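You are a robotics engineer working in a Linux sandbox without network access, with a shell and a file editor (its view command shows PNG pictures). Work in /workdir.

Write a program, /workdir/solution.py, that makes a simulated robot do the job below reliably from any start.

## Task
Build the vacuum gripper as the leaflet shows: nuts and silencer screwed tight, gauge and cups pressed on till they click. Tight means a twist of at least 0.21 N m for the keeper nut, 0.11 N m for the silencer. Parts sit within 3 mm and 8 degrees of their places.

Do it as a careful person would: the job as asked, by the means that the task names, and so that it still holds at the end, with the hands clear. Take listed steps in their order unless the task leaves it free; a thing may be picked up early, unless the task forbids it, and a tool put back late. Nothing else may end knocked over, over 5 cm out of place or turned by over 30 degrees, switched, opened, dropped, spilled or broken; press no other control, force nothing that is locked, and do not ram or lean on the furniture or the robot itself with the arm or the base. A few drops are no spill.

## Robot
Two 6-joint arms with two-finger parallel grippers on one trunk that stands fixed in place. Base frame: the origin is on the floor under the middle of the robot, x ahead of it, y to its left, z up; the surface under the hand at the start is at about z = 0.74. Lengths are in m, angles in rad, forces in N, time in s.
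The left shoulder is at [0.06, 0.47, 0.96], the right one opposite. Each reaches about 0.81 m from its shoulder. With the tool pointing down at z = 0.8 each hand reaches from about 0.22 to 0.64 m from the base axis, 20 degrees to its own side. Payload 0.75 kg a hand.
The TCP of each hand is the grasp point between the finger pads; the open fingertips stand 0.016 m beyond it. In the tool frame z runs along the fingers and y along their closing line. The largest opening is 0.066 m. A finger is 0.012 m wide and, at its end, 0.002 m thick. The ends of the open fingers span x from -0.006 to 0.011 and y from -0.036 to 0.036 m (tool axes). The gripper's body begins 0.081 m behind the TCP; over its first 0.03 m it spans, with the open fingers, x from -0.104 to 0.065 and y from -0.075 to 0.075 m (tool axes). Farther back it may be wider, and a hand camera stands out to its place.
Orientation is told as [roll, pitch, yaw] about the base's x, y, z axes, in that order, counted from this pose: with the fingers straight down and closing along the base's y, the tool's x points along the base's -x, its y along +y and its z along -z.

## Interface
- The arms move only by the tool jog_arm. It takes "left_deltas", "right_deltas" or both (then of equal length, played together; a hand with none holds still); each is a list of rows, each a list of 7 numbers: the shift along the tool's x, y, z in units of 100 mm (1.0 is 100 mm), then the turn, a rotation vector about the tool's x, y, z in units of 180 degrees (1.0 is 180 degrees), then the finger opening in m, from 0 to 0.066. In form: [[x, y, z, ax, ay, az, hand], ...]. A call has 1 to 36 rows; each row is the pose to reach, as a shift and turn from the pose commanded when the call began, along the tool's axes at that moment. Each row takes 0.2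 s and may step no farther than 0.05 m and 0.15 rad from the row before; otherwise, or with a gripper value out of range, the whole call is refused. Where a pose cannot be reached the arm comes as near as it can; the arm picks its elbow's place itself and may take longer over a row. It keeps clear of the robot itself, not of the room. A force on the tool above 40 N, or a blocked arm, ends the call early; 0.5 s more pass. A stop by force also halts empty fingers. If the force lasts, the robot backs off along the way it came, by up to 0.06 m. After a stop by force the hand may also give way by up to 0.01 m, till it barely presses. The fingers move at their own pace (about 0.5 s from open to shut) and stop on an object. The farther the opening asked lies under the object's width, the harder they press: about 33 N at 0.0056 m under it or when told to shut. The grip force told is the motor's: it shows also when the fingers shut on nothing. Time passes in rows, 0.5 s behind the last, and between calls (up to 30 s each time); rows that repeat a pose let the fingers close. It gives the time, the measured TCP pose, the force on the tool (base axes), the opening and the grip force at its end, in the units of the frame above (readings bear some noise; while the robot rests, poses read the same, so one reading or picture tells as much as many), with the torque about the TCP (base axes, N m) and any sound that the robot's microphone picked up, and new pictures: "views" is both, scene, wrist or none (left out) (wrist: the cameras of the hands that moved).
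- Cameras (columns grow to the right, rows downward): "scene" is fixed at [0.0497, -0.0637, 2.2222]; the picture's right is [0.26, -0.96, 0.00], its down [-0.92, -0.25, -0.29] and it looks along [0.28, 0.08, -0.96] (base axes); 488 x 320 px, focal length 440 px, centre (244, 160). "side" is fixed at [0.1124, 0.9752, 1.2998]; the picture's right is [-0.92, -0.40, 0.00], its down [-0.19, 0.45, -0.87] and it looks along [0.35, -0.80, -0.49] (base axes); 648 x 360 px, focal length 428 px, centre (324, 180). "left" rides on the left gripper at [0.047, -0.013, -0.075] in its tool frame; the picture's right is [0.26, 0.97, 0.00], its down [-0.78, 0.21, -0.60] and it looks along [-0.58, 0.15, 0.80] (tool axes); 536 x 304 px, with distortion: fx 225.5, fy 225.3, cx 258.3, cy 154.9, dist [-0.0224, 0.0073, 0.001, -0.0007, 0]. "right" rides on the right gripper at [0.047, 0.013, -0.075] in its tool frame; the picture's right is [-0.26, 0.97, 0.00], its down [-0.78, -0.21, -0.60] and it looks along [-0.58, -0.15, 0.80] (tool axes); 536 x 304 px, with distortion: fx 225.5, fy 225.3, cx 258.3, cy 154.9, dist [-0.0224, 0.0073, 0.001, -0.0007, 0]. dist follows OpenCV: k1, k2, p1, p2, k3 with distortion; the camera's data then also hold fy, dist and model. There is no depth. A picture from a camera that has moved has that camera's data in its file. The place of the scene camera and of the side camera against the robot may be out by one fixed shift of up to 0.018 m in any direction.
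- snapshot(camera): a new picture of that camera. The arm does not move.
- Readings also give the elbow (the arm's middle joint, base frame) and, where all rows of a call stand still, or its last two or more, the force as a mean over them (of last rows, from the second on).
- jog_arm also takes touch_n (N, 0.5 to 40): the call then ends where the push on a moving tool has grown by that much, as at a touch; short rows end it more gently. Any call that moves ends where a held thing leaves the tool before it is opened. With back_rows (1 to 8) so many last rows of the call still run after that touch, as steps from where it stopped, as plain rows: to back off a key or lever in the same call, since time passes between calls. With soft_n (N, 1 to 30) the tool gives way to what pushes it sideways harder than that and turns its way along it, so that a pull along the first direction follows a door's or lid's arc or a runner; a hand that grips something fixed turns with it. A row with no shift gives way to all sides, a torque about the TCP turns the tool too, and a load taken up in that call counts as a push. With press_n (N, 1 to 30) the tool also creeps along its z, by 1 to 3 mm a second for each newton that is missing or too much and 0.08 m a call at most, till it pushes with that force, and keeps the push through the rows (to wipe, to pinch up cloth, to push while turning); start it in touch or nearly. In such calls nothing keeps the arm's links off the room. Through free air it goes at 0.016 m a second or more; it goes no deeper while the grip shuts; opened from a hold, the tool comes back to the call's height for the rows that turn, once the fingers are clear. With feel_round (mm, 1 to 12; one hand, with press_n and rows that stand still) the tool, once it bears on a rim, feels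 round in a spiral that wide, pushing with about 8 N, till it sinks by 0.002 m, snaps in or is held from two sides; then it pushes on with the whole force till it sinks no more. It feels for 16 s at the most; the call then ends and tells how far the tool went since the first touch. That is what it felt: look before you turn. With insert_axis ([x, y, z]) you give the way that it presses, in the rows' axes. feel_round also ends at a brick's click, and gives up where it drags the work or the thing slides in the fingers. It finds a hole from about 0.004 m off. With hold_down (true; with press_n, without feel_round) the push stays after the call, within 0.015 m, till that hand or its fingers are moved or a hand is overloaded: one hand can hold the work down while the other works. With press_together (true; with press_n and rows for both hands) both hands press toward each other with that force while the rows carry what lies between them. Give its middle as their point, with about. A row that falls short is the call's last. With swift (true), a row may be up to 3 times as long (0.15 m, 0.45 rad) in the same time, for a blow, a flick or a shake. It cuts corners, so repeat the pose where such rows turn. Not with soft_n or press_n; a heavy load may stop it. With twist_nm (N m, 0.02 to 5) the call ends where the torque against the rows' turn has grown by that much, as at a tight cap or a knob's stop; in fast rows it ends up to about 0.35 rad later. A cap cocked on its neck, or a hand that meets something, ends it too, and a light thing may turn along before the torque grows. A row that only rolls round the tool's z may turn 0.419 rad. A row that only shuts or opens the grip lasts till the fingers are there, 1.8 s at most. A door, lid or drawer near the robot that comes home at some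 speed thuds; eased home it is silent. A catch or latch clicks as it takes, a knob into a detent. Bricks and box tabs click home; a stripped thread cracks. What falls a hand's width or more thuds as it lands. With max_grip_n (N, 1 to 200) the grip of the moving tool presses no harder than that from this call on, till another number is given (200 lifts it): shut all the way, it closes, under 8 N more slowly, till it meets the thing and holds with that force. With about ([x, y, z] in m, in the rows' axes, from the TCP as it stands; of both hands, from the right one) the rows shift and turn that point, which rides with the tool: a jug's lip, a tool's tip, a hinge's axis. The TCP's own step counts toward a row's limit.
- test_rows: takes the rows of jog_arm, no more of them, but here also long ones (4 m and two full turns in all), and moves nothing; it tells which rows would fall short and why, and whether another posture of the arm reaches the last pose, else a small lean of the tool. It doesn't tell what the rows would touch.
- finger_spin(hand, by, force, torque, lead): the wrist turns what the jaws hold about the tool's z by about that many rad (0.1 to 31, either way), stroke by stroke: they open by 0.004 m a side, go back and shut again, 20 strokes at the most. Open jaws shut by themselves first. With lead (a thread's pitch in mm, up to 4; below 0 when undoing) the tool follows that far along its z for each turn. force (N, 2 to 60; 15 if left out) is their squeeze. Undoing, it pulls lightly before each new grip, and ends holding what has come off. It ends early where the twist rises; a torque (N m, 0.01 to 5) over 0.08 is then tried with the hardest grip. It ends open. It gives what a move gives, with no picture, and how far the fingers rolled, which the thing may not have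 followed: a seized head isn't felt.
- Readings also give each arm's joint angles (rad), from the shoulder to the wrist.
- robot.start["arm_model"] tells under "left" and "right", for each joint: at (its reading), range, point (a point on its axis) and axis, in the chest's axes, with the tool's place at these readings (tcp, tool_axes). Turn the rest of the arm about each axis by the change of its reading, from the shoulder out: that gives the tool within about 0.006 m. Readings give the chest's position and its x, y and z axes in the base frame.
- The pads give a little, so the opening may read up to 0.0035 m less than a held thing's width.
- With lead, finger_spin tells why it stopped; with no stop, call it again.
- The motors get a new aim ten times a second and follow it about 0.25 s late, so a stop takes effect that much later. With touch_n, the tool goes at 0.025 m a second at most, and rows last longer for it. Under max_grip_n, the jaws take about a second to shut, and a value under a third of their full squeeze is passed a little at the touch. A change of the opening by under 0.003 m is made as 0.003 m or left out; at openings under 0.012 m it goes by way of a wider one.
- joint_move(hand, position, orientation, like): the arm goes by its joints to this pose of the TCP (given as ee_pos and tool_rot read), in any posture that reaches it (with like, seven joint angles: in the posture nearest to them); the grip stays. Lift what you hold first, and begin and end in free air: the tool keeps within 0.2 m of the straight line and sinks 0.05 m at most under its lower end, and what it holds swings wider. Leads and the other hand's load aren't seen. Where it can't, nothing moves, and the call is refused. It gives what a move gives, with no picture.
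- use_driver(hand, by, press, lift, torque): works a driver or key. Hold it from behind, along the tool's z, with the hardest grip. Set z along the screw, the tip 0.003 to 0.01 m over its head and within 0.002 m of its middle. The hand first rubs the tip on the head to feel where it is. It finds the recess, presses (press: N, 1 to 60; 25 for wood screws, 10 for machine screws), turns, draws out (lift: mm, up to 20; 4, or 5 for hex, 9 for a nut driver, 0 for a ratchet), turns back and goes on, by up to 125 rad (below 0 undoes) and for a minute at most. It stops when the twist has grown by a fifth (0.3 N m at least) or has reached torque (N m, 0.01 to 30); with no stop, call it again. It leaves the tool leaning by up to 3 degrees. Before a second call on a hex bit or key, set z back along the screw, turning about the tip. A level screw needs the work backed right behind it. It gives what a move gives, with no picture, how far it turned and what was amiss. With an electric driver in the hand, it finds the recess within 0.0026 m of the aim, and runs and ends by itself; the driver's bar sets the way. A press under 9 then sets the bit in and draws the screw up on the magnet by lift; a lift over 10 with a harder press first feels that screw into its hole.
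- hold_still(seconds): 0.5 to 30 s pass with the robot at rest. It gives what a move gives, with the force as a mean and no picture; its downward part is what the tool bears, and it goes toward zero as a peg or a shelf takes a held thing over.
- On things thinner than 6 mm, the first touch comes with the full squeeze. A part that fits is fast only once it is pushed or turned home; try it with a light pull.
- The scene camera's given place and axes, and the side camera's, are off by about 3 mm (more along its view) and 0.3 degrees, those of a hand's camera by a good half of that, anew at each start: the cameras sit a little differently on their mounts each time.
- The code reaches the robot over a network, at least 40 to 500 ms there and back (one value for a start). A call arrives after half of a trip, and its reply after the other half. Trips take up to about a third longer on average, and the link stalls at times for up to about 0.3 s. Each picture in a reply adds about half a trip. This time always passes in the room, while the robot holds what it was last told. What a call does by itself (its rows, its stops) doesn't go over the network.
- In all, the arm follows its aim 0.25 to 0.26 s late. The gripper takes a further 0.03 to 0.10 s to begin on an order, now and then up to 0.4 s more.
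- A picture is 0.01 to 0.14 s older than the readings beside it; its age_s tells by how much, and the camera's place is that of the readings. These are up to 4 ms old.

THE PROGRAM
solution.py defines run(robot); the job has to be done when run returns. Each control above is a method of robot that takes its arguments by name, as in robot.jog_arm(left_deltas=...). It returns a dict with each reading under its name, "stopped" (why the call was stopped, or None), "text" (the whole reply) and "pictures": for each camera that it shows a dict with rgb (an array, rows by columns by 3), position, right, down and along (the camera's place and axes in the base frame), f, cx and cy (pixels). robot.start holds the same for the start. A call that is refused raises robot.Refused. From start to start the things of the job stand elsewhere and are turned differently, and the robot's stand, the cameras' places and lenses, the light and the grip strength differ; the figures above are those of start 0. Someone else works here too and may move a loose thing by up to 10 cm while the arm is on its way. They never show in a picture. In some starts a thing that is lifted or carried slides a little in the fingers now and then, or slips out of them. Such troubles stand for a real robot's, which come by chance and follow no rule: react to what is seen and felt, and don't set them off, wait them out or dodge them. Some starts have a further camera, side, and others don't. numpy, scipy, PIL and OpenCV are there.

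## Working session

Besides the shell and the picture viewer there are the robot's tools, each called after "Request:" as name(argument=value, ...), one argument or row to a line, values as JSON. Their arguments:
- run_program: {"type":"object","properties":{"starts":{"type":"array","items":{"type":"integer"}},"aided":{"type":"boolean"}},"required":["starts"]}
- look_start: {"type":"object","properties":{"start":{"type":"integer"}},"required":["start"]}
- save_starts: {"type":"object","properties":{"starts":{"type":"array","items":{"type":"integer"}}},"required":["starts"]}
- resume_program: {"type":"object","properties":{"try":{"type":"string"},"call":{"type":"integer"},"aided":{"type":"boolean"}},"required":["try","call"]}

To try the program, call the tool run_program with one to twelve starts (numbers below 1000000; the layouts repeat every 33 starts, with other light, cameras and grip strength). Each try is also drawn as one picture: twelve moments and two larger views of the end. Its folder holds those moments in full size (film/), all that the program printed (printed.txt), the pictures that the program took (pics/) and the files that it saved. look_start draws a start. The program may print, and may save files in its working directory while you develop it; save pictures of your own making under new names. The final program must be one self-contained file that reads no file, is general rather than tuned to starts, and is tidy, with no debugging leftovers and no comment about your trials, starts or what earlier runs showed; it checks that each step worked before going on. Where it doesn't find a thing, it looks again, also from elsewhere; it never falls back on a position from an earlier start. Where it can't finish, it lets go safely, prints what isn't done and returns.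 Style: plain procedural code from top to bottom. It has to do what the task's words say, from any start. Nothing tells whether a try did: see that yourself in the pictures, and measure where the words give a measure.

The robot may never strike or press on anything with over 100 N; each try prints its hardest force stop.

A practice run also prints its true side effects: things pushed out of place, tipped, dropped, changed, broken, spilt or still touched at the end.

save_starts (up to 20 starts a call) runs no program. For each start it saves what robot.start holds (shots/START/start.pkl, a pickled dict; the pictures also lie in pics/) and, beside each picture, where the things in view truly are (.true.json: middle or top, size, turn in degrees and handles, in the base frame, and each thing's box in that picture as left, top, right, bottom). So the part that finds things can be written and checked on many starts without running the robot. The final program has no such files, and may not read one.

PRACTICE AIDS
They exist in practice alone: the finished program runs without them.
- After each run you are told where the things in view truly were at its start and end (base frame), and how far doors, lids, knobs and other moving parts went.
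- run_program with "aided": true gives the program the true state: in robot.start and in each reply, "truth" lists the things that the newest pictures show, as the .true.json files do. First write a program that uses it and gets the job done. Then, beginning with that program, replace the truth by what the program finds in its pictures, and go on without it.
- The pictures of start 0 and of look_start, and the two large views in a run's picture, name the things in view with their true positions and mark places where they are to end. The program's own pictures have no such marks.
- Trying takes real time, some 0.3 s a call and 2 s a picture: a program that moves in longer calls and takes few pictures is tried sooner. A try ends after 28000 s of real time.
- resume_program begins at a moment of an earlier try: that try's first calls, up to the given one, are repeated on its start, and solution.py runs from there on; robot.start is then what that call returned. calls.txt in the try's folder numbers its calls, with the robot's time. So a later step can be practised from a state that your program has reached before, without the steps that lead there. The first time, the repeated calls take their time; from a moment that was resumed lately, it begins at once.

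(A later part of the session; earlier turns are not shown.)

```bash
cd /workdir && cat src/g_survey.py src/h_handle.py
```

```text
# ------------------------------------------------------------ finding the parts

def find_table(view):
    """Notes the outline of the table's top, which may go on in the shade of the robot's stand."""
    grid = level_grid([0.5, 0.0], 0.9)
    blue = cv2.morphologyEx(np.uint8(from_above(view, SHADE["table"], grid) > 0.6), cv2.MORPH_OPEN, np.ones((5, 5)))
    _, labels, stats, _ = cv2.connectedComponentsWithStats(cv2.dilate(blue, np.ones((7, 7))))
    top = grid[(labels == 1 + np.argmax(stats[1:, cv2.CC_STAT_AREA])) & (blue > 0)]
    top = np.vstack([top, top[top[:, 0] < 0.215] * [0, 1, 1] + [0.155, 0, 0]])
    world["table"] = cv2.approxPolyDP(cv2.convexHull(np.float32(top[:, :2])), 0.004, True)[:, 0].astype(float)


def find_plate(view):
    """The plate's pose as the scene camera has it, or None. Its ends are told apart by the brass: a nipple at one, a ring at the other."""
    back, fits = inverse(view["T"]), []
    spread = spread_in(back[:3, :3], [0.005, 0.005, 0.008], [0, 0, 0.05])
    circle = 0.0115 * np.array([about_z(a)[:, 0] for a in np.arange(12) * math.pi / 6])
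    for _, T in seek(view, MANIFOLD, [0.45, 0.0], 0.5, 3)[:2]:
        for half_turn in (0, math.pi):
            found = fit(view, PLATE, back @ pose([*T[:2, 3], PLATE_TOP], T[:3, :3] @ about_z(half_turn)), spread, (), 4)
            if found and found["match"] > 0.3:
                T = view["T"] @ found["T"]
                ends = [sample(view["rgb"], pixels(view, apply(found["T"], size * circle + [0, y, 0.006]))).mean(0) @ [1, 0, -1]
                        for y in (0.118, -0.118) for size in (0.25, 1)]
                fits.append((found["count"] * (1 + 0.3 * np.sign(np.dot(ends, [1, -1, -1, 1]))), T))
    return max(fits, key=lambda f: f[0])[1] if fits else None


def find_furniture(view):
    """Notes the robot's stand, the leaflet, which leans back from its front edge, and the rail."""
    world["furniture"], world["covers"] = [block(pose(np.zeros(3)), 0.173, 0.6, 0, 0.885)], []
    grid = level_grid([0.5, 0.0], 0.8) + 0.012 * UP
    things = np.uint8((from_above(view, SHADE["any"], grid) > 0.6) & (inset(grid) > 0.01))
    things = cv2.morphologyEx(cv2.medianBlur(things, 5), cv2.MORPH_OPEN, np.ones((31, 21)))
    count, labels, stats, _ = cv2.connectedComponentsWithStats(things)
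    if count > 1:
        sheet = grid[labels == 1 + np.argmax(stats[1:, cv2.CC_STAT_AREA])]
        edge = np.array([sheet[sheet[:, 1] == y][0] for y in np.unique(sheet[:, 1])])
        lines = [(about_z(a), x) for a in np.arange(-0.7, 0.7, 0.01) for x in (edge @ about_z(a))[::5, 0]]
        R, x = max(lines, key=lambda line: np.exp(-((edge @ line[0][:, 0] - line[1]) / 0.004) ** 2).sum())
        along = (edge @ R)[abs(edge @ R[:, 0] - x) < 0.008, 1]
        front, half = pose(R @ [x, (along.min() + along.max()) / 2, TABLE], R), np.ptp(along) / 2 + 0.002
        world["furniture"] += [block(front @ at_mm(96 + 13 * k, 0), 0.1, half + 0.006, 0, TABLE + 0.0225 * (k + 1)) for k in range(14)]
        wedge = [(x, y, z) for y in (-half, half) for x, z in ((-0.002, 0), (0.155, 0.27), (0.25, 0))]
        world["covers"].append((apply(front, wedge), SHADE))
    cover_furniture(view)
    for score, T in seek(view, RAIL, [0.45, 0.0], 0.75, 3)[:1]:
        if score > 0.3:
            world["furniture"].append(block(T, 0.023, 0.103, 0, TABLE + 0.022))
            world["covers"].append((apply(T, RAIL["corners"] * [1.15, 1.03, 1]), ["grey", "white"]))


def loose_parts(kind):
    held = [arm["held"] for arm in world["arms"]]
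    return [part for part in world["parts"] if part["kind"] is kind and not part["built"] and all(part is not other for other in held)]


def middle_of(part):
    return apply(part["T"], part["kind"]["height"] / 2 * UP)


def noted(record, kind, T):
    """How often a place near T is noted for this kind."""
    return sum(other is kind and np.linalg.norm(T[:2, 3] - point[:2]) < 0.025 for other, point in world[record])


def forget(part):
    """Takes a part as lost; where it last surely was stays as a hint."""
    part.update(hint=middle_of(part) if part["seen"] else part["hint"], T=None, seen=False)


def give_up_place(part):
    """Takes note that a part is not where it was thought to be."""
    say("GONE", part["kind"]["name"], mm(middle_of(part), 0))  # dev
    world["empty"].append((part["kind"], middle_of(part)))
    forget(part)


def cover_furniture(view):
    for points, materials in world["covers"]:
        cover(view, points, materials)
    for y in (118, -118):
        cover(view, apply(world["plate"] @ at_mm(0, y), box_corners(13, 13, 0, 10)), ["bronze", "orange"])


def cover_parts(view):
    for part in world["parts"]:
        if part["T"] is not None:
            cover(view, apply(part["T"], part["kind"]["corners"]))


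def survey_scene(view):
    """Finds the loose parts in the scene camera's picture, but keeps what a hand's camera saw where the picture bears it out."""
    cover(view, apply(shifted(world["plate"], (TABLE - PLATE_TOP) * UP), MANIFOLD["corners"]), ["grey", "white", "black", "any"])
    find_furniture(view)
    cover_furniture(view)
    for part in world["parts"]:
        if part["T"] is None or part["built"]:
            continue
        if floor_under(middle_of(part)) > TABLE:
            part["seen"] = False
        elif not part["seen"] or colour_fit(view, part["kind"], part["T"], 0.005)[0] < 0.2:
            forget(part)
    cover_parts(view)
    for kind in KINDS.values():
        survey_kind(view, kind, 0.25 if sum(other is kind for other, _ in world["empty"]) < 2 else 0.75)


def survey_kind(view, kind, least):
    """Gives the lost parts of a kind the places where the scene camera's picture shows their colours with at least this score.
    A place counts for more where the part would stand upright, and near where one last was."""
    lost = [part for part in loose_parts(kind) if part["T"] is None]
    away = lambda part, T: 1.0 if part["hint"] is None else np.linalg.norm(part["hint"][:2] - T[:2, 3])
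    places = [T for _, T in (seek(view, kind, [0.45, 0.0], 0.75, len(lost) + 5) if lost else ())
              if min(np.linalg.norm(T[:2, 3] - arm["shoulder"][:2]) for arm in world["arms"]) < 0.8 and not noted("empty", kind, T)
              and (kind["name"] in world["handled"] or floor_under(T[:3, 3]) == TABLE)]
    while lost:
        fits = [(score, T) for score, T in (colour_fit(view, kind, T) for T in places) if score > least]
        if not fits:
            return
        score, T = max(fits, key=lambda f: f[0] + 0.2 * upright(f[1]) + 0.2 * any(away(part, f[1]) < 0.12 for part in lost))
        if not kind["round"]:
            spread = spread_in(view["T"][:3, :3].T, [0.004, 0.004, 0], [0, 0, 0.08])
            found = fit(view, kind["model"], inverse(view["T"]) @ T, spread)
            T = view["T"] @ found["T"] if found else T
        say("scene", kind["name"], "%.2f" % score, mm(T[:3, 3], 0), "%.1f" % T[2, 2])  # dev
        lost.sort(key=lambda part: -away(part, T))
        part = lost.pop()
        part["score"] = score  # dev
        part.update(T=T, seen=False, hint=T[:3, 3] if score > 0.7 else part["hint"])
        cover(view, apply(T, kind["corners"]))


def loose_bodies(view, skip=None):
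    """The loose parts near the camera, which may hide things from it."""
    near = [part for part in world["parts"] if part["T"] is not None and not part["built"] and part is not skip
            and np.linalg.norm((part["T"] - view["T"])[:3, 3]) < 0.25]
    return [(shape, inverse(view["T"]) @ part["T"] @ local) for part in near for shape, local in part["kind"]["model"]]


def clash(kind, T, other):
    """Whether a part of this kind at T would take the room of another."""
    gap = np.linalg.norm((apply(T, kind["height"] / 2 * UP) - middle_of(other))[:2])
    return gap < 0.3 * (kind["width"] + other["kind"]["width"]) + 0.003


def known_parts(part):
    """The other parts of a part's kind that are built in, and so are never to be taken for it."""
    return [other for other in world["parts"] if other["kind"] is part["kind"] and other["built"]]


def sight_part(view, part, guesses, doubt):
    """Fits a loose part to a hand's picture near each guess of its pose; gives the best fit, with its pose under 'place', or None."""
    kind, back, fits = part["kind"], inverse(view["T"]), []
    for T in guesses:
        on_plate = floor_under(T[:3, 3]) > TABLE
        yaw = 0 if kind["round"] and abs(T[2, 2]) > 0.95 else (40 if kind["round"] else 10) * doubt
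        spread = spread_in(back[:3, :3], [doubt, doubt, 0.004 if on_plate else 0.0015], [0.025 if on_plate else 0.004] * 2 + [yaw])
        fixed = [(shape, back @ world["plate"] @ local) for shape, local in world["built"]]
        found = fit(view, kind["model"], back @ T, spread, fixed + loose_bodies(view, part), 4)
        place = view["T"] @ found["T"] if found else None
        if found and not any(clash(kind, place, other) for other in known_parts(part)):
            fits.append(dict(found, place=place, colour=colour_fit(view, kind, place)[0]))
    found = max(fits, key=lambda f: f["match"] + 0.5 * f["colour"] - 0.005 * f["surprise"], default=None)
    say("  part", kind["name"], fs(found), found and "c%.2f" % found["colour"], found and "up%.2f" % found["place"][2, 2])  # dev
    show(view, [(kind["model"], found["T"])] if found else [], "part")  # dev
    least = 0.45 if found and upright(found["place"]) else 0.52
    return found if found and found["match"] > least and found["count"] > 12 and found["match"] + 0.5 * found["colour"] > 0.6 else None


def recognise(view, part, centre, radius):
    """Looks for a part around centre in a hand's picture, however it lies, and notes its pose; gives whether it was found."""
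    kind = part["kind"]
    others = [other for other in world["parts"] if other is not part and other["T"] is not None]
    sure = [other for other in others if other["kind"] is kind or (other["seen"] and not other["built"])]
    cover_furniture(view)
    guesses = [T for T in [part["T"]] if T is not None] + [T for score, T in seek(view, kind, centre, radius, 5) if score > 0.12][:20]
    for x, y in dict(STEPS)[kind["name"]]:
        seat = world["plate"] @ at_mm(x, y, kind["seat"])
        if np.linalg.norm(seat[:2, 3] - centre[:2]) < radius:
            guesses = [shifted(seat, height * UP) for height in np.arange(0, kind["entry"] + 0.002, 0.009)] + guesses
    guesses = [T for T in guesses if noted("felt wrong", kind, T) < 2 and not any(clash(kind, T, other) for other in sure)]
    found = sight_part(view, part, guesses[:12], 0.007)
    if found:
        part.update(T=found["place"], seen=True)
        for other in others:
            if not other["built"] and not other["seen"] and clash(kind, part["T"], other):
                other["T"] = None
    return bool(found)


def look_at(point, distance, twist):
    """A picture of point from a hand's camera, from the side that twist asks for; None where no arm gets there."""
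    skin, rows, options = hand_skin(OPEN), blocks(), []
    for arm in world["arms"]:
        for heading in np.linspace(-1.2, 1.2, 7):
            for lean in (-0.3, -0.1, 0.1, 0.3, 0.5):
                R = hand_axes(bearing(arm, point) + heading, lean)
                T = pose(point - R @ apply(arm["mount"], distance * UP), R)
                if strain(arm, T) < math.inf and clearance(T, skin, rows) > 0.015:
                    options.append((strain(arm, T) + abs(heading - twist) + 2 * (lean + 0.2) ** 2 + 0.5 * parked(arm), arm, T))
    if not options:
        return None
    _, arm, T = min(options, key=lambda option: option[0])
    make_way(arm)
    arm["grip"] = OPEN
    travel(arm, solve(arm, T))
    view = look(arm)
    if floor_under(point) > TABLE:
        sight_plate(view, loose_bodies(view))
    return view


def inspect(part):
    """Looks closely at where a part is thought to be, from several sides if need be."""
    point = middle_of(part)
    for distance, twist in ((0.17, 0.0), (0.2, 1.2), (0.2, -1.2)):
        view = look_at(point, distance, twist)
        if view and recognise(view, part, point, 0.04):
            return
    give_up_place(part)


def sweep(kind):
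    """Looks for the lost parts of a kind with the hands' cameras: where they last were, and then all over the table."""
    places = [np.array([x, y, TABLE]) for y in np.arange(-0.45, 0.6, 0.18) for x in (0.3, 0.47, 0.64)]
    lost = [part for part in loose_parts(kind) if part["T"] is None]
    hints = [part["hint"] for part in lost if "hint" in part]
    stops = [(np.array([*hint[:2], floor_under(hint)]), twist) for hint in hints for twist in (0.0, 1.0, -1.0)]
    near = stops[0][0] if stops else world["plate"][:3, 3]
    stops += [(place, 0.0) for place in sorted(places, key=lambda place: np.linalg.norm(place - near)) if inset(place) > 0]
    for point, twist in stops:
        view = look_at(point, 0.24, twist) if lost else None
        while view and lost and recognise(view, lost[-1], point, 0.14):
            lost.pop()


def survey(kind):
    """Looks over the table with the arms out of the way, and makes sure of the parts of this kind."""
    make_way()
    view = take_picture("scene")
    view["T"] = shifted(view["T"], world["shift"])
    survey_scene(view)
    sweep(kind)
    cover_parts(view)
    survey_kind(view, kind, 0.45)
# --------------------------------------------------------- taking and placing

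def sight_held(view):
    """Fits the held part to the picture, first as it was gripped and then as if it had slid, and notes how it lies."""
    arm = view["arm"]
    back, kind = inverse(arm["mount"]), arm["held"]["kind"]
    T, fits = back @ arm["in hand"], []
    for shift, angle, tries in ((0.0007, 0.005, 0), (0.0025, 0.06, 3), (0.005, 0.15, 4)):
        if len(fits) < 2 or max(f["match"] if f else 0 for f in fits) < 0.45:
            spread = spread_in(back[:3, :3], [shift, 0.0008, shift], [0.004, angle, 0.004])
            spread[:3] += np.cross(spread[3:].T, T[:3, 3] - apply(back, GRIP)).T
            fits.append(fit(view, kind["model"], T, spread, (), tries))
    found = max(zip(fits, (0, 0.12, 0.15)), key=lambda f: f[0]["match"] - f[1] if f[0] else 0)[0]
    say("  held", *["%s |" % fs(f) for f in fits], "SLID" * (found is not fits[0]), found and change(arm["in hand"], arm["mount"] @ found["T"]))  # dev
    if found and found["match"] > 0.42:
        arm["in hand"] = arm["mount"] @ found["T"]
        return found
    return None


def held_pose(arm):
    return hand_pose(arm) @ arm["in hand"]


def steer(arm, T, tip, slack):
    """Brings the tool's point tip to its place under T, and turns the tool only where it is off by more than slack."""
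    here = hand_pose(arm)
    if apart(here, T)[1] > slack and solve(arm, T) is not None:
        return move(arm, [solve(arm, T)], 0.06)
    return slide(arm, apply(T, tip) - apply(here, tip), tip, rest=1)


def approach(arm, part, frame, grip, shut=False):
    """Brings the hand to a part by sight, open round it unless shut."""
    kind, back = part["kind"], inverse(grip)
    make_way(arm)
    part["T"], arm["grip"] = frame, 0.0 if shut else min(OPEN, span(kind, grip) + 0.02)
    travel(arm, raised(arm, frame @ back, (frame @ back)[2, 3] + 0.045))
    rise, doubt = 0.045, 0.005
    for _ in range(7):
        view = look(arm)
        found = sight_part(view, part, [part["T"]], doubt)
        if found:
            part.update(T=found["place"], seen=True)
        elif rise:
            recognise(view, part, part["T"][:3, 3], 0.03) or give_up_place(part)
            raise Trouble("the %s is not as it was seen" % kind["name"])
        goal, doubt = part["T"] @ back, 0.001
        moved = apart(goal, frame @ back)[0]
        if moved > 0.03 or (moved > 0.012 and stance_cost(arm, goal, hand_skin(arm["grip"]), blocks(part), 0.03) == math.inf):
            raise Trouble("the %s has moved" % kind["name"])
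        miss, askew = apply(goal, GRIP) - apply(hand_pose(arm), GRIP), apart(hand_pose(arm), goal)[1]
        say("approach", kind["name"], "miss", mm(miss), "turn", mm(askew, 0), "off", mm((part["T"] - frame)[:3, 3]))  # dev
        if np.linalg.norm(miss) < 0.0013:
            break
        if rise < 0.04 or askew < 0.05:
            rise = 0.018 if rise > 0.04 else 0.0
        steer(arm, shifted(goal, rise * UP), GRIP, 0.05 if rise > 0.04 else 1)


def close_on(arm, part):
    """Shuts the fingers, which square the part between them."""
    kind, lies = part["kind"], inverse(hand_pose(arm)) @ part["T"]
    set_grip(arm, 0)
    if arm["opening"] > span(kind, lies) + 0.001:
        set_grip(arm, 0, 3)
    say("closed", mm(arm["opening"]))  # dev
    if not -0.004 < arm["opening"] - span(kind, lies) < 0.002:
        part["seen"] = False
        if arm["opening"] > 0.01:
            world["felt wrong"].append((kind, middle_of(part)))
            give_up_place(part)
        raise Trouble("the fingers did not close on the %s" % kind["name"])
    lies, axis = inverse(hand_pose(arm)) @ part["T"], 2 * by_its_ends(lies)
    R, pinch = turn(np.cross(lies[:3, axis], [0, np.sign(lies[1, axis]), 0])) @ lies[:3, :3], apply(inverse(lies), GRIP)
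    pinch[axis] = kind["height"] / 2 if axis else 0.0
    arm["in hand"] = pose(GRIP - R @ pinch, R)
    arm["held"], arm["hold"] = part, arm["opening"]
    part.update(T=None, fast=False)
    world["handled"].add(kind["name"])


def take(carry):
    """Grips a loose part as planned and lifts it."""
    arm, part = carry["arm"], carry["part"]
    approach(arm, part, carry["from"], carry["grip"])
    close_on(arm, part)
    slide(arm, 0.03 * UP, GRIP, 0.06)
    sight_held(look(arm))


def tow(carry):
    """Hooks the shut fingers into a bar's hole and draws it over the table."""
    arm, part = carry["arm"], carry["part"]
    approach(arm, part, carry["from"], carry["grip"], True)
    part.update(T=towed(part["T"], carry["tow"])[-1], seen=False)
    slide(arm, carry["tow"], GRIP, 0.04, rest=1)
    say("TOWED", mm(hand_pose(arm)[:3, 3]), *forces(arm))  # dev
    slide(arm, -0.003 * unit(carry["tow"]), GRIP, rest=1)
    slide(arm, 0.04 * UP, GRIP, 0.06)
    inspect(part)


def let_go(arm, T, margin):
    """Opens the hand on the part at T and rises from it."""
    part, arm["held"] = arm["held"], None
    part.update(T=T, seen=False)
    set_grip(arm, arm["opening"] + margin + 0.001)
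    anchor(arm)
    slide(arm, 0.03 * UP, GRIP, 0.06)


def set_down(arm, frame):
    """Puts the held part on the table, as frame has it."""
    part = arm["held"]
    corners = part["kind"]["corners"]
    above = frame @ inverse(arm["in hand"])
    travel(arm, raised(arm, above, above[2, 3] + 0.02))
    sight_held(look(arm))
    if apart(held_pose(arm), frame)[1] > 0.06:
        steer(arm, shifted(frame, 0.02 * UP) @ inverse(arm["in hand"]), GRIP, 0)
    for clear, speed, free in ((0.004, 0.03, True), (-0.003, 0.015, False)):
        lowest = min(apply(held_pose(arm), corners)[:, 2].min(), apply(hand_pose(arm), hand_skin(arm["opening"]))[:, 2].min() + 0.002)
        slide(arm, free * (frame - held_pose(arm))[:3, 3] * [1, 1, 0] + (TABLE + clear - lowest) * UP, GRIP, speed, rest=1, free=free)
    say("set down", mm(held_pose(arm)[:3, 3]), mm(held_pose(arm)[:3, 2], 0), *forces(arm))  # dev
    T = shifted(frame, (held_pose(arm) - frame)[:3, 3] * [1, 1, 0])
    let_go(arm, T, 0.012)
    view = look(arm)
    found = sight_part(view, part, [T], 0.003)
    if found:
        part.update(T=found["place"], seen=True)
    elif not recognise(view, part, T[:3, 3], 0.08):
        give_up_place(part)


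def put_away(arm):
    """Sets the held part down at the best free place, as near to upright as the hand can turn it."""
    part, grips = arm["held"], [(0.0, arm["in hand"])]
    kind, rows = part["kind"], blocks()
    for rests in (kind["rests"][:1], kind["rests"][1:]):
        spots = [spot @ rest for spot in free_spots(part, [arm], 8) for rest in rests]
        puts = [put for spot in spots for put in stances(arm, kind, spot, grips, 0.012, rows).values()]
        if puts:
            return set_down(arm, min(puts, key=lambda put: put[0] + 3 * np.linalg.norm((put[1] - hand_pose(arm))[:2, 3]))[1])
    T = held_pose(arm)
    spot = min(free_spots(part, [arm], 8), key=lambda spot: np.linalg.norm((spot - T)[:2, 3]))
    R = about_z(bearing(arm, spot[:3, 3]) - bearing(arm, T[:3, 3])) @ T[:3, :3]
    return set_down(arm, pose(spot[:3, 3] - UP * (kind["corners"] @ R[2]).min(), R))


def recover():
    """Frees the hands after a trouble, and looks after what was lost over the plate."""
    for arm in world["arms"]:
        part, arm["held"] = arm["held"], None
        if part and set_grip(arm, 0, 3) and arm["opening"] > 0.004:
            arm["held"], arm["hold"] = part, arm["opening"]
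            put_away(arm)
        elif part:
            part.update(T=None, seen=False, hint=held_pose(arm)[:3, 3])
            say("DROPPED", mm(part["hint"]))  # dev
        elif arm["grip"] == 0:
            set_grip(arm, arm["opening"] + 0.014)
        if not parked(arm) and hand_pose(arm)[2, 3] < TRAVEL:
            slide(arm, 0.03 * UP, GRIP, 0.06, free=False)
            anchor(arm)
        if part and part["T"] is None and floor_under(part["hint"]) > TABLE:
            part["T"] = pose([*part["hint"][:2], floor_under(part["hint"])])
            inspect(part)
```

```bash
cd /workdir && cat src/i_fit.py src/j_job.py
```

```text
# ------------------------------------------------------- pushing and screwing

PUSH = {"loose": 8, "tight": 16, "snap": 24, "thread": 4}
PITCH = {"nut": 0.00125, "silencer": 0.0015}
TWIST = {"nut": 0.3, "silencer": 0.2}
SWAY = 0.0025 * np.array([(1, 0, 0), (-1, 0, 0), (0, 1, 0), (0, -1, 0), (0, 0, 0)])


def offer(arm, local):
    """Looks at the held part and the plate; gives the part's pose, the pose that it is to have, and whether both were seen."""
    view, kind = look(arm), arm["held"]["kind"]
    held = sight_held(view)
    T = inverse(arm["mount"]) @ arm["in hand"]
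    found = sight_plate(view, [(shape, T @ place) for shape, place in kind["model"]] + loose_bodies(view))
    show(view, [(kind["model"], T)] + ([(world["built"], found["T"])] if found else []), "offer")  # dev
    goal, T = held_pose(arm) @ inverse(view["T"] @ T) @ world["plate"] @ local, held_pose(arm)
    if kind["round"]:
        goal = goal @ pose(np.zeros(3), about_z(yaw_of(inverse(goal) @ T)))
    say("offer", fs(found), "miss", mm(goal[:3, 3] - T[:3, 3]), "turn", mm(turn_vector(goal[:3, :3] @ T[:3, :3].T), 0), truth_of(kind["name"], T[:3, 3]))  # dev
    return T, goal, np.array([bool(held), bool(found)])


def line_up(arm, frame):
    """Brings the held part to just above where it enters its seat, frame; gives the tool's pose for the part when home."""
    kind, local = arm["held"]["kind"], inverse(world["plate"]) @ frame
    rise, slack = (0.018, 0.035) if kind["round"] else (0.028, 0.012)
    travel(arm, solve(arm, shifted(frame, (kind["entry"] + rise) * UP) @ inverse(arm["in hand"])))
    sightings = np.zeros(2)
    for k in range(10):
        T, goal, seen = offer(arm, local)
        sightings += seen
        if k > 0 and not sightings.all():
            raise Trouble("the %s is not seen" % ("plate" if sightings[0] else kind["name"]))
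        if k > 2 and (T - goal)[2, 3] > kind["entry"] + rise + 0.007:
            raise Trouble("the %s is held up over its place" % kind["name"])
        if rise < 0.004 and np.linalg.norm((goal - T)[:2, 3]) < 0.0005 + 0.0001 * max(0, k - 4):
            break
        turning = k < 6 and apart(T, goal)[1] > slack * (1 if rise > 0.01 and k < 3 else 2.5)
        rise = max(rise, 0.012) if turning else 0.008 if rise > 0.01 else 0.003
        steer(arm, shifted(goal, (kind["entry"] + rise) * UP) @ inverse(arm["in hand"]), arm["in hand"][:3, 3], 0 if turning else 1)
    return shifted(hand_pose(arm), (goal - held_pose(arm))[:3, 3])


def height_over(arm, home):
    return apply(hand_pose(arm), GRIP)[2] - apply(home, GRIP)[2]


def press(arm, home, force, limit, depth, sways=0):
    """Sinks along the upright line through the tool's pose home, pushing from force up to limit (N) where it is held up,
    till it is depth below home or clicks; then eases off. Up to sways times it sways to all sides, which frees a part jammed askew."""
    trim, height, still, world["heard"] = np.zeros(3), height_over(arm, home), 0, ""
    swayed, off = math.inf, (apply(hand_pose(arm), GRIP) - apply(home, GRIP)) * [1, 1, 0]
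    for _ in range(40):
        trim = np.clip(trim - 0.5 * off, -0.003, 0.003)
        T = shifted(home, (height - 0.0015) * UP + trim)
        if still and sways and (height < swayed - 0.0005 or height > 0.002):
            sways, swayed, still = sways - 1, height, -1
            reply = bear(arm, [shifted(T, d) for d in np.repeat(SWAY, 2, 0)], 0.85 * force)
            say("sway")  # dev
        else:
            reply = bear(arm, [T], force)
        sunk, height = height - height_over(arm, home), height_over(arm, home)
        off = (apply(hand_pose(arm), GRIP) - apply(home, GRIP)) * [1, 1, 0]
        say("press %.1f h" % force, mm(height), "d", change(shifted(home, height * UP), hand_pose(arm)), *forces(arm))  # dev
        still = still + 1 if sunk < 0.0004 and force >= limit else 0
        if reply["stopped"] or height < -depth or still > 1 or clicked() or np.linalg.norm(off) > (0.005 if force > 9 else 0.008):
            break
        force = min(limit, force + float(np.clip(2.5 - 1000 * sunk, -1, 2.5)) + 0.1 * force * (sunk < 0.0004))
    if not reply["stopped"] and limit > 5:
        bear(arm, [shifted(home, height * UP)] * 2, -1)


def clicked():
    return "snap" in world["heard"] or "click" in world["heard"]


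def push_in(arm, home):
    """Pushes the held part as far home as the grip allows, or to where its thread begins; gives whether it went in."""
    part, foot = arm["held"], arm["in hand"][:3, 3]
    joint, entry = part["kind"]["joint"], part["kind"]["entry"]
    last = {"loose": 0.002, "thread": 0.009}.get(joint, entry - 0.003)
    for height in (max(entry - 0.007, last), last):
        if height_over(arm, home) > height + 0.002:
            slide(arm, (height - height_over(arm, home)) * UP, foot, 0.02, rest=1, free=False)
            say("entered", mm(height), mm(height_over(arm, home)), *forces(arm))  # dev
            if joint in ("loose", "thread") and height_over(arm, home) > height + 0.004:
                break
    press(arm, home, 3.0, PUSH[joint], {"tight": -0.001, "loose": 0.0}.get(joint, 0.002))
    part["fast"] = clicked()
    return part["fast"] or height_over(arm, home) < last + 0.001 * (joint == "loose")


def push_top(arm, part, local):
    """From just above a part that stands in its seat, pushes it home with the shut fingertips on its top."""
    kind, seat = part["kind"], world["plate"] @ local
    tip = np.array([0.0025 - 0.006 * np.clip(hand_pose(arm)[2, 0] / 0.15, -1, 1), 0, 0.016])
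    set_grip(arm, 0)
    slide(arm, apply(part["T"], (kind["height"] + 0.002) * UP) - apply(hand_pose(arm), tip), tip, rest=1)
    home = shifted(hand_pose(arm), apply(seat, kind["height"] * UP) - apply(hand_pose(arm), tip))
    press(arm, home, 4.0, {"loose": 10, "tight": 27, "snap": 31}[kind["joint"]], 0.007, 4)
    part["fast"] = clicked() or abs(height_over(arm, home)) < 0.0035
    if part["fast"] and kind["joint"] == "snap" and not clicked():
        print("The %s is down, but no click was heard." % kind["name"])
    say("TOP", mm(height_over(arm, home)), clicked())  # dev
    part["T"] = shifted(seat, max(0.0, height_over(arm, home)) * UP)
    anchor(arm)
    slide(arm, 0.015 * UP, GRIP, 0.06)
    set_grip(arm, kind["width"] + 0.02)
    sight_seated(arm, part, local)


def swing(arm, T, axis, angle, sink=0.0, pace=0.135, **options):
    """Turns the tool from T about the upright through axis while it sinks."""
    n = int(abs(angle) / pace) + 2
    steps = np.minimum(np.minimum(np.arange(n) + 0.6, n - np.arange(n) - 0.4), 1)
    path = [solve(arm, nudged(T, s * np.array([0, 0, -sink, 0, 0, angle]), axis)) for s in np.cumsum(steps) / steps.sum()]
    return follow(arm, [q for q in path if q is not None] or [arm["q"] + arm["offsets"]], **options)


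def seen_height(arm):
    """How high the hand's camera sees the held part over the plate; nan where the plate is not seen."""
    view, T = look(arm), inverse(arm["mount"]) @ arm["in hand"]
    found = fit_plate(view, [(shape, T @ place) for shape, place in arm["held"]["kind"]["model"]] + loose_bodies(view))
    return (inverse(found["T"]) @ T)[2, 3] if found else math.nan


def start_thread(arm, home, seat):
    """Gives the held part a first turn on its thread; gives whether it then withstands a light pull."""
    kind = arm["held"]["kind"]
    arc = arc_of(arm, kind, seat, arm["in hand"], blocks())[0]
    start, axis = shifted(home, height_over(arm, home) * UP), (home @ arm["in hand"])[:3, 3]
    swing(arm, start, axis, -arc, pace=0.1, free=False, push=4, twist_nm=TWIST[kind["name"]])
    T, before = hand_pose(arm), seen_height(arm)
    bear(arm, [shifted(T, 0.006 * UP)] * 3, 0)
    say("PULL", mm(height_over(arm, T)), "seen %.1f" % (1000 * before), "to %.1f" % (1000 * seen_height(arm)), "from", mm(height_over(arm, home) - height_over(arm, T)), "arc %.1f" % arc, *forces(arm))  # dev
    return not (height_over(arm, T) > 0.0025 and seen_height(arm) > before + 0.0032)


def draw_out(arm, home):
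    """Lifts the held part off its seat; gives whether it came along."""
    try:
        slide(arm, (arm["held"]["kind"]["entry"] + 0.012 - height_over(arm, home)) * UP, GRIP, 0.04)
    except Trouble:
        return False
    return True


def seat_held(arm, seat):
    """Brings the held part into its seat and lets it go there."""
    part = arm["held"]
    kind, local = part["kind"], inverse(world["plate"]) @ seat
    for attempt in range(3):
        seat = world["plate"] @ local
        put = seat_stances(arm, kind, seat, [(0.0, arm["in hand"])], blocks()).get(0)
        if not put:
            raise Trouble("the %s cannot be seated as it lies in the hand" % kind["name"])
        home = line_up(arm, put[1])
        went_in, height = push_in(arm, home), height_over(arm, home)
        if went_in and (kind["joint"] != "thread" or start_thread(arm, home, seat) or attempt == 2):
            break
        say("NOT IN")  # dev
        if not draw_out(arm, home):
            break
    else:
        raise Trouble("the %s does not go into its place" % kind["name"])
    let_go(arm, shifted(world["plate"] @ local, max(0.0, height) * UP), 0.008)
    if sight_seated(arm, part, local) and kind["joint"] in ("tight", "snap") and on_seat(part, seat) and not part["fast"]:
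        push_top(arm, part, local)


def sight_seated(arm, part, local):
    """Looks at a part just let go on its seat, from elsewhere too if need be; gives whether the hand is still above it."""
    view = look(arm)
    sight_plate(view, loose_bodies(view))
    found = sight_part(view, part, [part["T"], world["plate"] @ local], 0.001)
    if found:
        part.update(T=found["place"], seen=True)
    else:
        inspect(part)
    say("SEATED", part["kind"]["name"], part["T"] is not None and mm((inverse(world["plate"]) @ part["T"] - local)[:3, 3]), truth_of(part["kind"]["name"], (world["plate"] @ local)[:3, 3]))  # dev
    return bool(found)


def on_seat(part, seat):
    """Whether a part stands over its seat, no higher than where it enters."""
    if part["T"] is None or not upright(part["T"]):
        return False
    x, y, z = apply(inverse(seat), part["T"][:3, 3])
    square = part["kind"]["round"] or abs(math.sin(yaw_of(part["T"]) - yaw_of(seat))) < 0.05
    return square and math.hypot(x, y) < 0.003 and -0.004 < z < part["kind"]["entry"] + 0.003


def is_home(part, seat, slack):
    return on_seat(part, seat) and part["T"][2, 3] < seat[2, 3] + slack and (part["kind"]["joint"] == "loose" or part["fast"])


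def push_again(part, seat):
    """Comes back to a part that stands too high in its seat, and pushes on its top."""
    kind, local, rows = part["kind"], inverse(world["plate"]) @ seat, blocks(part)
    grips = [(lean ** 2, grip_at([0, 0, kind["height"] + 0.01], lean)) for lean in LEANS]
    gets = [stances(arm, kind, seat, grips, -kind["width"], rows) for arm in world["arms"]]
    plan = cheapest(best_carry(arm, grips, get, get) for arm, get in zip(world["arms"], gets))
    if plan:
        approach(plan["arm"], part, pose(part["T"][:3, 3], plan["from"][:3, :3]), plan["grip"] @ at_mm(0, 0, -12))
        push_top(plan["arm"], part, local)


def screw_tight(part, seat):
    """Turns a part on its thread, stroke by stroke, till it stops two strokes in a row; gives whether it is down and tight."""
    kind, rows = part["kind"], blocks(part)
    pitch, twist = PITCH[kind["name"]] / (2 * math.pi), TWIST[kind["name"]]
    options = [(*arc_of(arm, kind, seat, grip, rows), cost + 0.5 * parked(arm), arm, grip)
               for arm in world["arms"] for cost, grip in grips_of(kind)]
    arc, frame, _, arm, grip = max(options, key=lambda option: option[0] - option[2] if option[0] else -math.inf)
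    if not arc:
        return False
    say("SCREW", arm["name"], "arc %.2f" % arc, "lean %.0f" % math.degrees(math.acos(min(1, -grip[2, 2]))))  # dev
    approach(arm, part, pose(part["T"][:3, 3], frame[:3, :3]), grip)
    tool_at = lambda angle: pose(part["T"][:3, 3], about_z(-angle) @ frame[:3, :3]) @ inverse(grip)
    easiest = min(np.arange(0, max(arc - 0.5, 0.01), 0.1), key=lambda angle: strain(arm, tool_at(angle + 0.25)))
    first, begin, total, looked, seated, stops = part["T"][2, 3], 0.0, 0.0, 0.0, 0.0, 0
    while total < 50:
        start, arm["grip"] = hand_pose(arm), 0.0
        stroke, pace = (min(arc, 0.5), 0.05) if stops else (arc, 0.135)
        reply = swing(arm, start, part["T"][:3, 3], -stroke, pitch * stroke, pace, free=False, push=2, wait=1 + stops, twist_nm=twist)
        turned = (yaw_of(start) - yaw_of(hand_pose(arm)) + 0.5) % (2 * math.pi) - 0.5
        gripped = abs(arm["opening"] - kind["width"]) < 0.005
        say("turned %.2f of %.2f total %.1f" % (turned, stroke, total + turned), *forces(arm))  # dev
        stops = stops + 1 if "torque" in (reply["stopped"] or "") else 0
        total += max(turned, 0.4)
        part["T"][2, 3] = max(seat[2, 3], part["T"][2, 3] - pitch * turned)
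        arm["grip"] = kind["width"] + 0.016
        if reply["stopped"]:
            set_grip(arm, arm["grip"])
            anchor(arm)
            slide(arm, apply(part["T"], [0, 0, kind["hold"]]) - apply(hand_pose(arm), GRIP), GRIP, rest=1)
        end, begin = begin + turned, easiest if stops else 0.0
        swing(arm, tool_at(end), part["T"][:3, 3], end - begin, wait=1)
        if total > looked + 3 or stops or not gripped:
            found = sight_part(look(arm), part, [part["T"]], 0.001)
            if found:
                part["T"][:3, 3] += 0.6 * (found["place"] - part["T"])[:3, 3]
                seated += (total - looked) * (part["T"][2, 3] < seat[2, 3] + 0.0007)
            elif not gripped:
                give_up_place(part)
                raise Trouble("the %s came off" % kind["name"])
            looked = total
            say("  at", mm((part["T"] - seat)[:3, 3]), "seated %.1f" % seated, truth_of(kind["name"], seat[:3, 3]))  # dev
        down = part["T"][2, 3] < seat[2, 3] + 0.0022
        if (stops > 1 and down) or stops > 3 or seated > 14 or (total > 16 and not down and part["T"][2, 3] > first - 0.0012):
            break
        miss = apply(part["T"], [0, 0, kind["hold"]]) - apply(hand_pose(arm), GRIP)
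        if np.linalg.norm(miss) > (0.0015 if stops else 0.003):
            slide(arm, miss, GRIP, rest=1)
    slide(arm, 0.03 * UP, GRIP, 0.06)
    if down and stops < 2 and seated > 14:
        print("The %s is down and as tight as the fingers can turn it." % kind["name"])
    return down and (stops > 1 or seated > 14)
# ------------------------------------------------------------------- the job

PLATE_VIEWS = [(-0.02, 0.03, 0.19, 0.0, 0.0), (0.0, 0.08, 0.09, 0.1, 0.9), (0.0, -0.03, 0.09, 0.3, -0.3), (-0.01, 0.09, 0.07, -0.1, -0.7)]


def learn(arm):
    """Looks at the plate from several sides, which tells how far the arm's readings are off; gives whether they agreed."""
    make_way(arm)
    for height in (0.0, 0.04, -0.02):
        seen, skin, rows = 0, hand_skin(OPEN), blocks()
        for x, y, z, lean, twist in PLATE_VIEWS:
            point = world["plate"][:3, 3] + [x, y * arm["side"], max(0.07, z + height)]
            inward = unit((arm["shoulder"] - point) * [1, 1, 0])
            poses = (pose(point + back * inward, hand_axes(bearing(arm, point) + twist * arm["side"], tilt))
                     for back in np.arange(0, 0.3, 0.02) for tilt in np.arange(lean, 0.46, 0.05))
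            T = next((T for T in poses if stance_cost(arm, T, skin, rows, 0.03) < 1.8), None)
            if T is not None:
                travel(arm, solve(arm, T))
                found = sight_plate(look(arm), tries=6)
                seen += bool(found)
                say("learn", arm["name"], fs(found), mm(arm["offsets"], 0), mm(world["plate"][:3, 3]))  # dev
        arm["learnt"] = seen > 2
        if arm["learnt"]:
            return True
        world["sightings"] = [sighting for sighting in world["sightings"] if sighting[0] is not arm]
        calibrate()
    return False


def get_ready(robot):
    """Finds the table and the plate, and sets both arms and the scene camera true by the plate."""
    world.update(robot=robot, arms=[make_arm(name, robot.start) for name in ("left", "right")], heard="", built=list(PLATE),
                 sightings=[], errors=np.zeros(len(DOUBT)), doubt=np.diag(DOUBT ** 2), empty=[], handled=set(), leeway=0.0)
    world["parts"] = [{"kind": kind, "T": None, "seen": False, "fast": False, "built": False}
                      for kind in KINDS.values() for _ in range(kind["count"])]
    for arm in world["arms"]:
        move(arm, [raised(arm, hand_pose(arm), 0.97), PARK])
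    for _ in range(3):
        view = take_picture("scene")
        find_table(view)
        plate = find_plate(view)
        if plate is not None:
            break
    else:
        raise Trouble("the plate is not found")
    view["T"] = shifted(view["T"], (PLATE_TOP - plate[2, 3]) * UP)
    world["plate"] = world["plate guess"] = pose([*plate[:2, 3], PLATE_TOP], plate[:3, :3])
    survey_scene(view)
    if not all(learn(arm) for arm in world["arms"]):
        raise Trouble("a hand's camera does not find the plate")
    world["shift"] = (world["plate"] - plate)[:3, 3]
    say("shift", mm(world["shift"]))  # dev


def next_carry(kind, seat):
    """What to carry next toward this seat: a part that lies on the plate comes first; fallen ones and those hard to reach come last."""
    loose = [part for part in loose_parts(kind) if part["T"] is not None]
    in_the_way = [part for part in loose if floor_under(middle_of(part)) > TABLE][:1]
    loose = in_the_way or loose
    standing = [part for part in loose if upright(part["T"])]
    carry = None if in_the_way else plan_ahead()
    if carry is None and standing:
        carry = plan_part(standing, seat)
    for part in loose:
        if carry is None and not part["seen"] and not upright(part["T"]):
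            inspect(part)
            return next_carry(kind, seat)
        if carry is None:
            carry = plan_righting(part) if not upright(part["T"]) else plan_nearer(part) if kind["round"] else plan_towing(part)
    return carry or next(filter(None, map(plan_clearing, loose)), None)


def work_on(kind, local, record):
    """Does the next thing needed for a seat on the plate; gives the part once it is home there."""
    seat = world["plate"] @ local
    part = next((part for part in loose_parts(kind) if on_seat(part, seat)), None)
    if part and not part["seen"]:
        inspect(part)
    elif part and kind["joint"] != "thread" and is_home(part, seat, 0.0029 if record["pushes"] else 0.002):
        return part
    elif part and record["pushes"] < 2:
        if kind["joint"] != "thread":
            push_again(part, seat)
        elif screw_tight(part, seat):
            return part
        record["pushes"] += 1
    else:
        carry, record["pushes"] = next_carry(kind, seat), 0
        if carry is None:
            world["leeway"] = 0.002 * min(record["misses"], 3)
            record["misses"] += 1
            for part in loose_parts(kind):
                if part["T"] is not None and not part["seen"]:
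                    inspect(part)
            raise Trouble("no %s is found that can be taken" % kind["name"])
        say("PLAN", kind["name"], mm(local[:2, 3], 0), carry["arm"]["name"], carry.get("final", "tow"), round(carry["cost"], 2), "lean", round(math.degrees(math.acos(min(1, -carry["grip"][2, 2])))), "from", mm(carry["from"][:3, 3], 0), "to", mm(carry["to"][:3, 3], 0))  # dev
        if "tow" in carry:
            tow(carry)
        elif carry["final"]:
            take(carry)
            seat_held(carry["arm"], seat)
        else:
            take(carry)
            set_down(carry["arm"], carry["to"])
    return None


def fill_seat(kind, local, look_round):
    """Fits a part of this kind at its place on the plate, with fresh starts after troubles; gives whether it is home."""
    record = {"pushes": 0, "misses": 0}
    world["empty"], world["felt wrong"], world["leeway"] = [], [], 0.0
    for _ in range(24):
        try:
            if look_round:
                recover()
                survey(kind)
            part, look_round = work_on(kind, local, record), any(part["T"] is None for part in loose_parts(kind))
            if part:
                part.update(T=world["plate"] @ local, built=True)
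                world["built"] += [(shape, local @ place) for shape, place in kind["model"]]
                say("BUILT", kind["name"], mm(local[:2, 3], 0))  # dev
                return True
        except (Trouble, world["robot"].Refused) as trouble:
            print("Trying again: %s." % trouble)
            say("TROUBLE", trouble)  # dev
            look_round = True
        if record["misses"] > 4:
            break
    return False


def clear_hands():
    for _ in range(3):
        try:
            recover()
            return make_way()
        except (Trouble, world["robot"].Refused) as trouble:
            print("While clearing the hands: %s." % trouble)


def run(robot):
    left = [(KINDS[name], x, y, k == 0) for name, places in STEPS for k, (x, y) in enumerate(places)]
    try:
        get_ready(robot)
    except (Trouble, robot.Refused) as trouble:
        print("Cannot begin: %s." % trouble)
    else:
        while left and fill_seat(left[0][0], at_mm(*left[0][1:3], left[0][0]["seat"]), left[0][3]):
            left.pop(0)
    if "furniture" in world:
        clear_hands()
    print("Not fitted: %s." % ", ".join(step[0]["name"] for step in left) if left else "The vacuum gripper is built.")
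```

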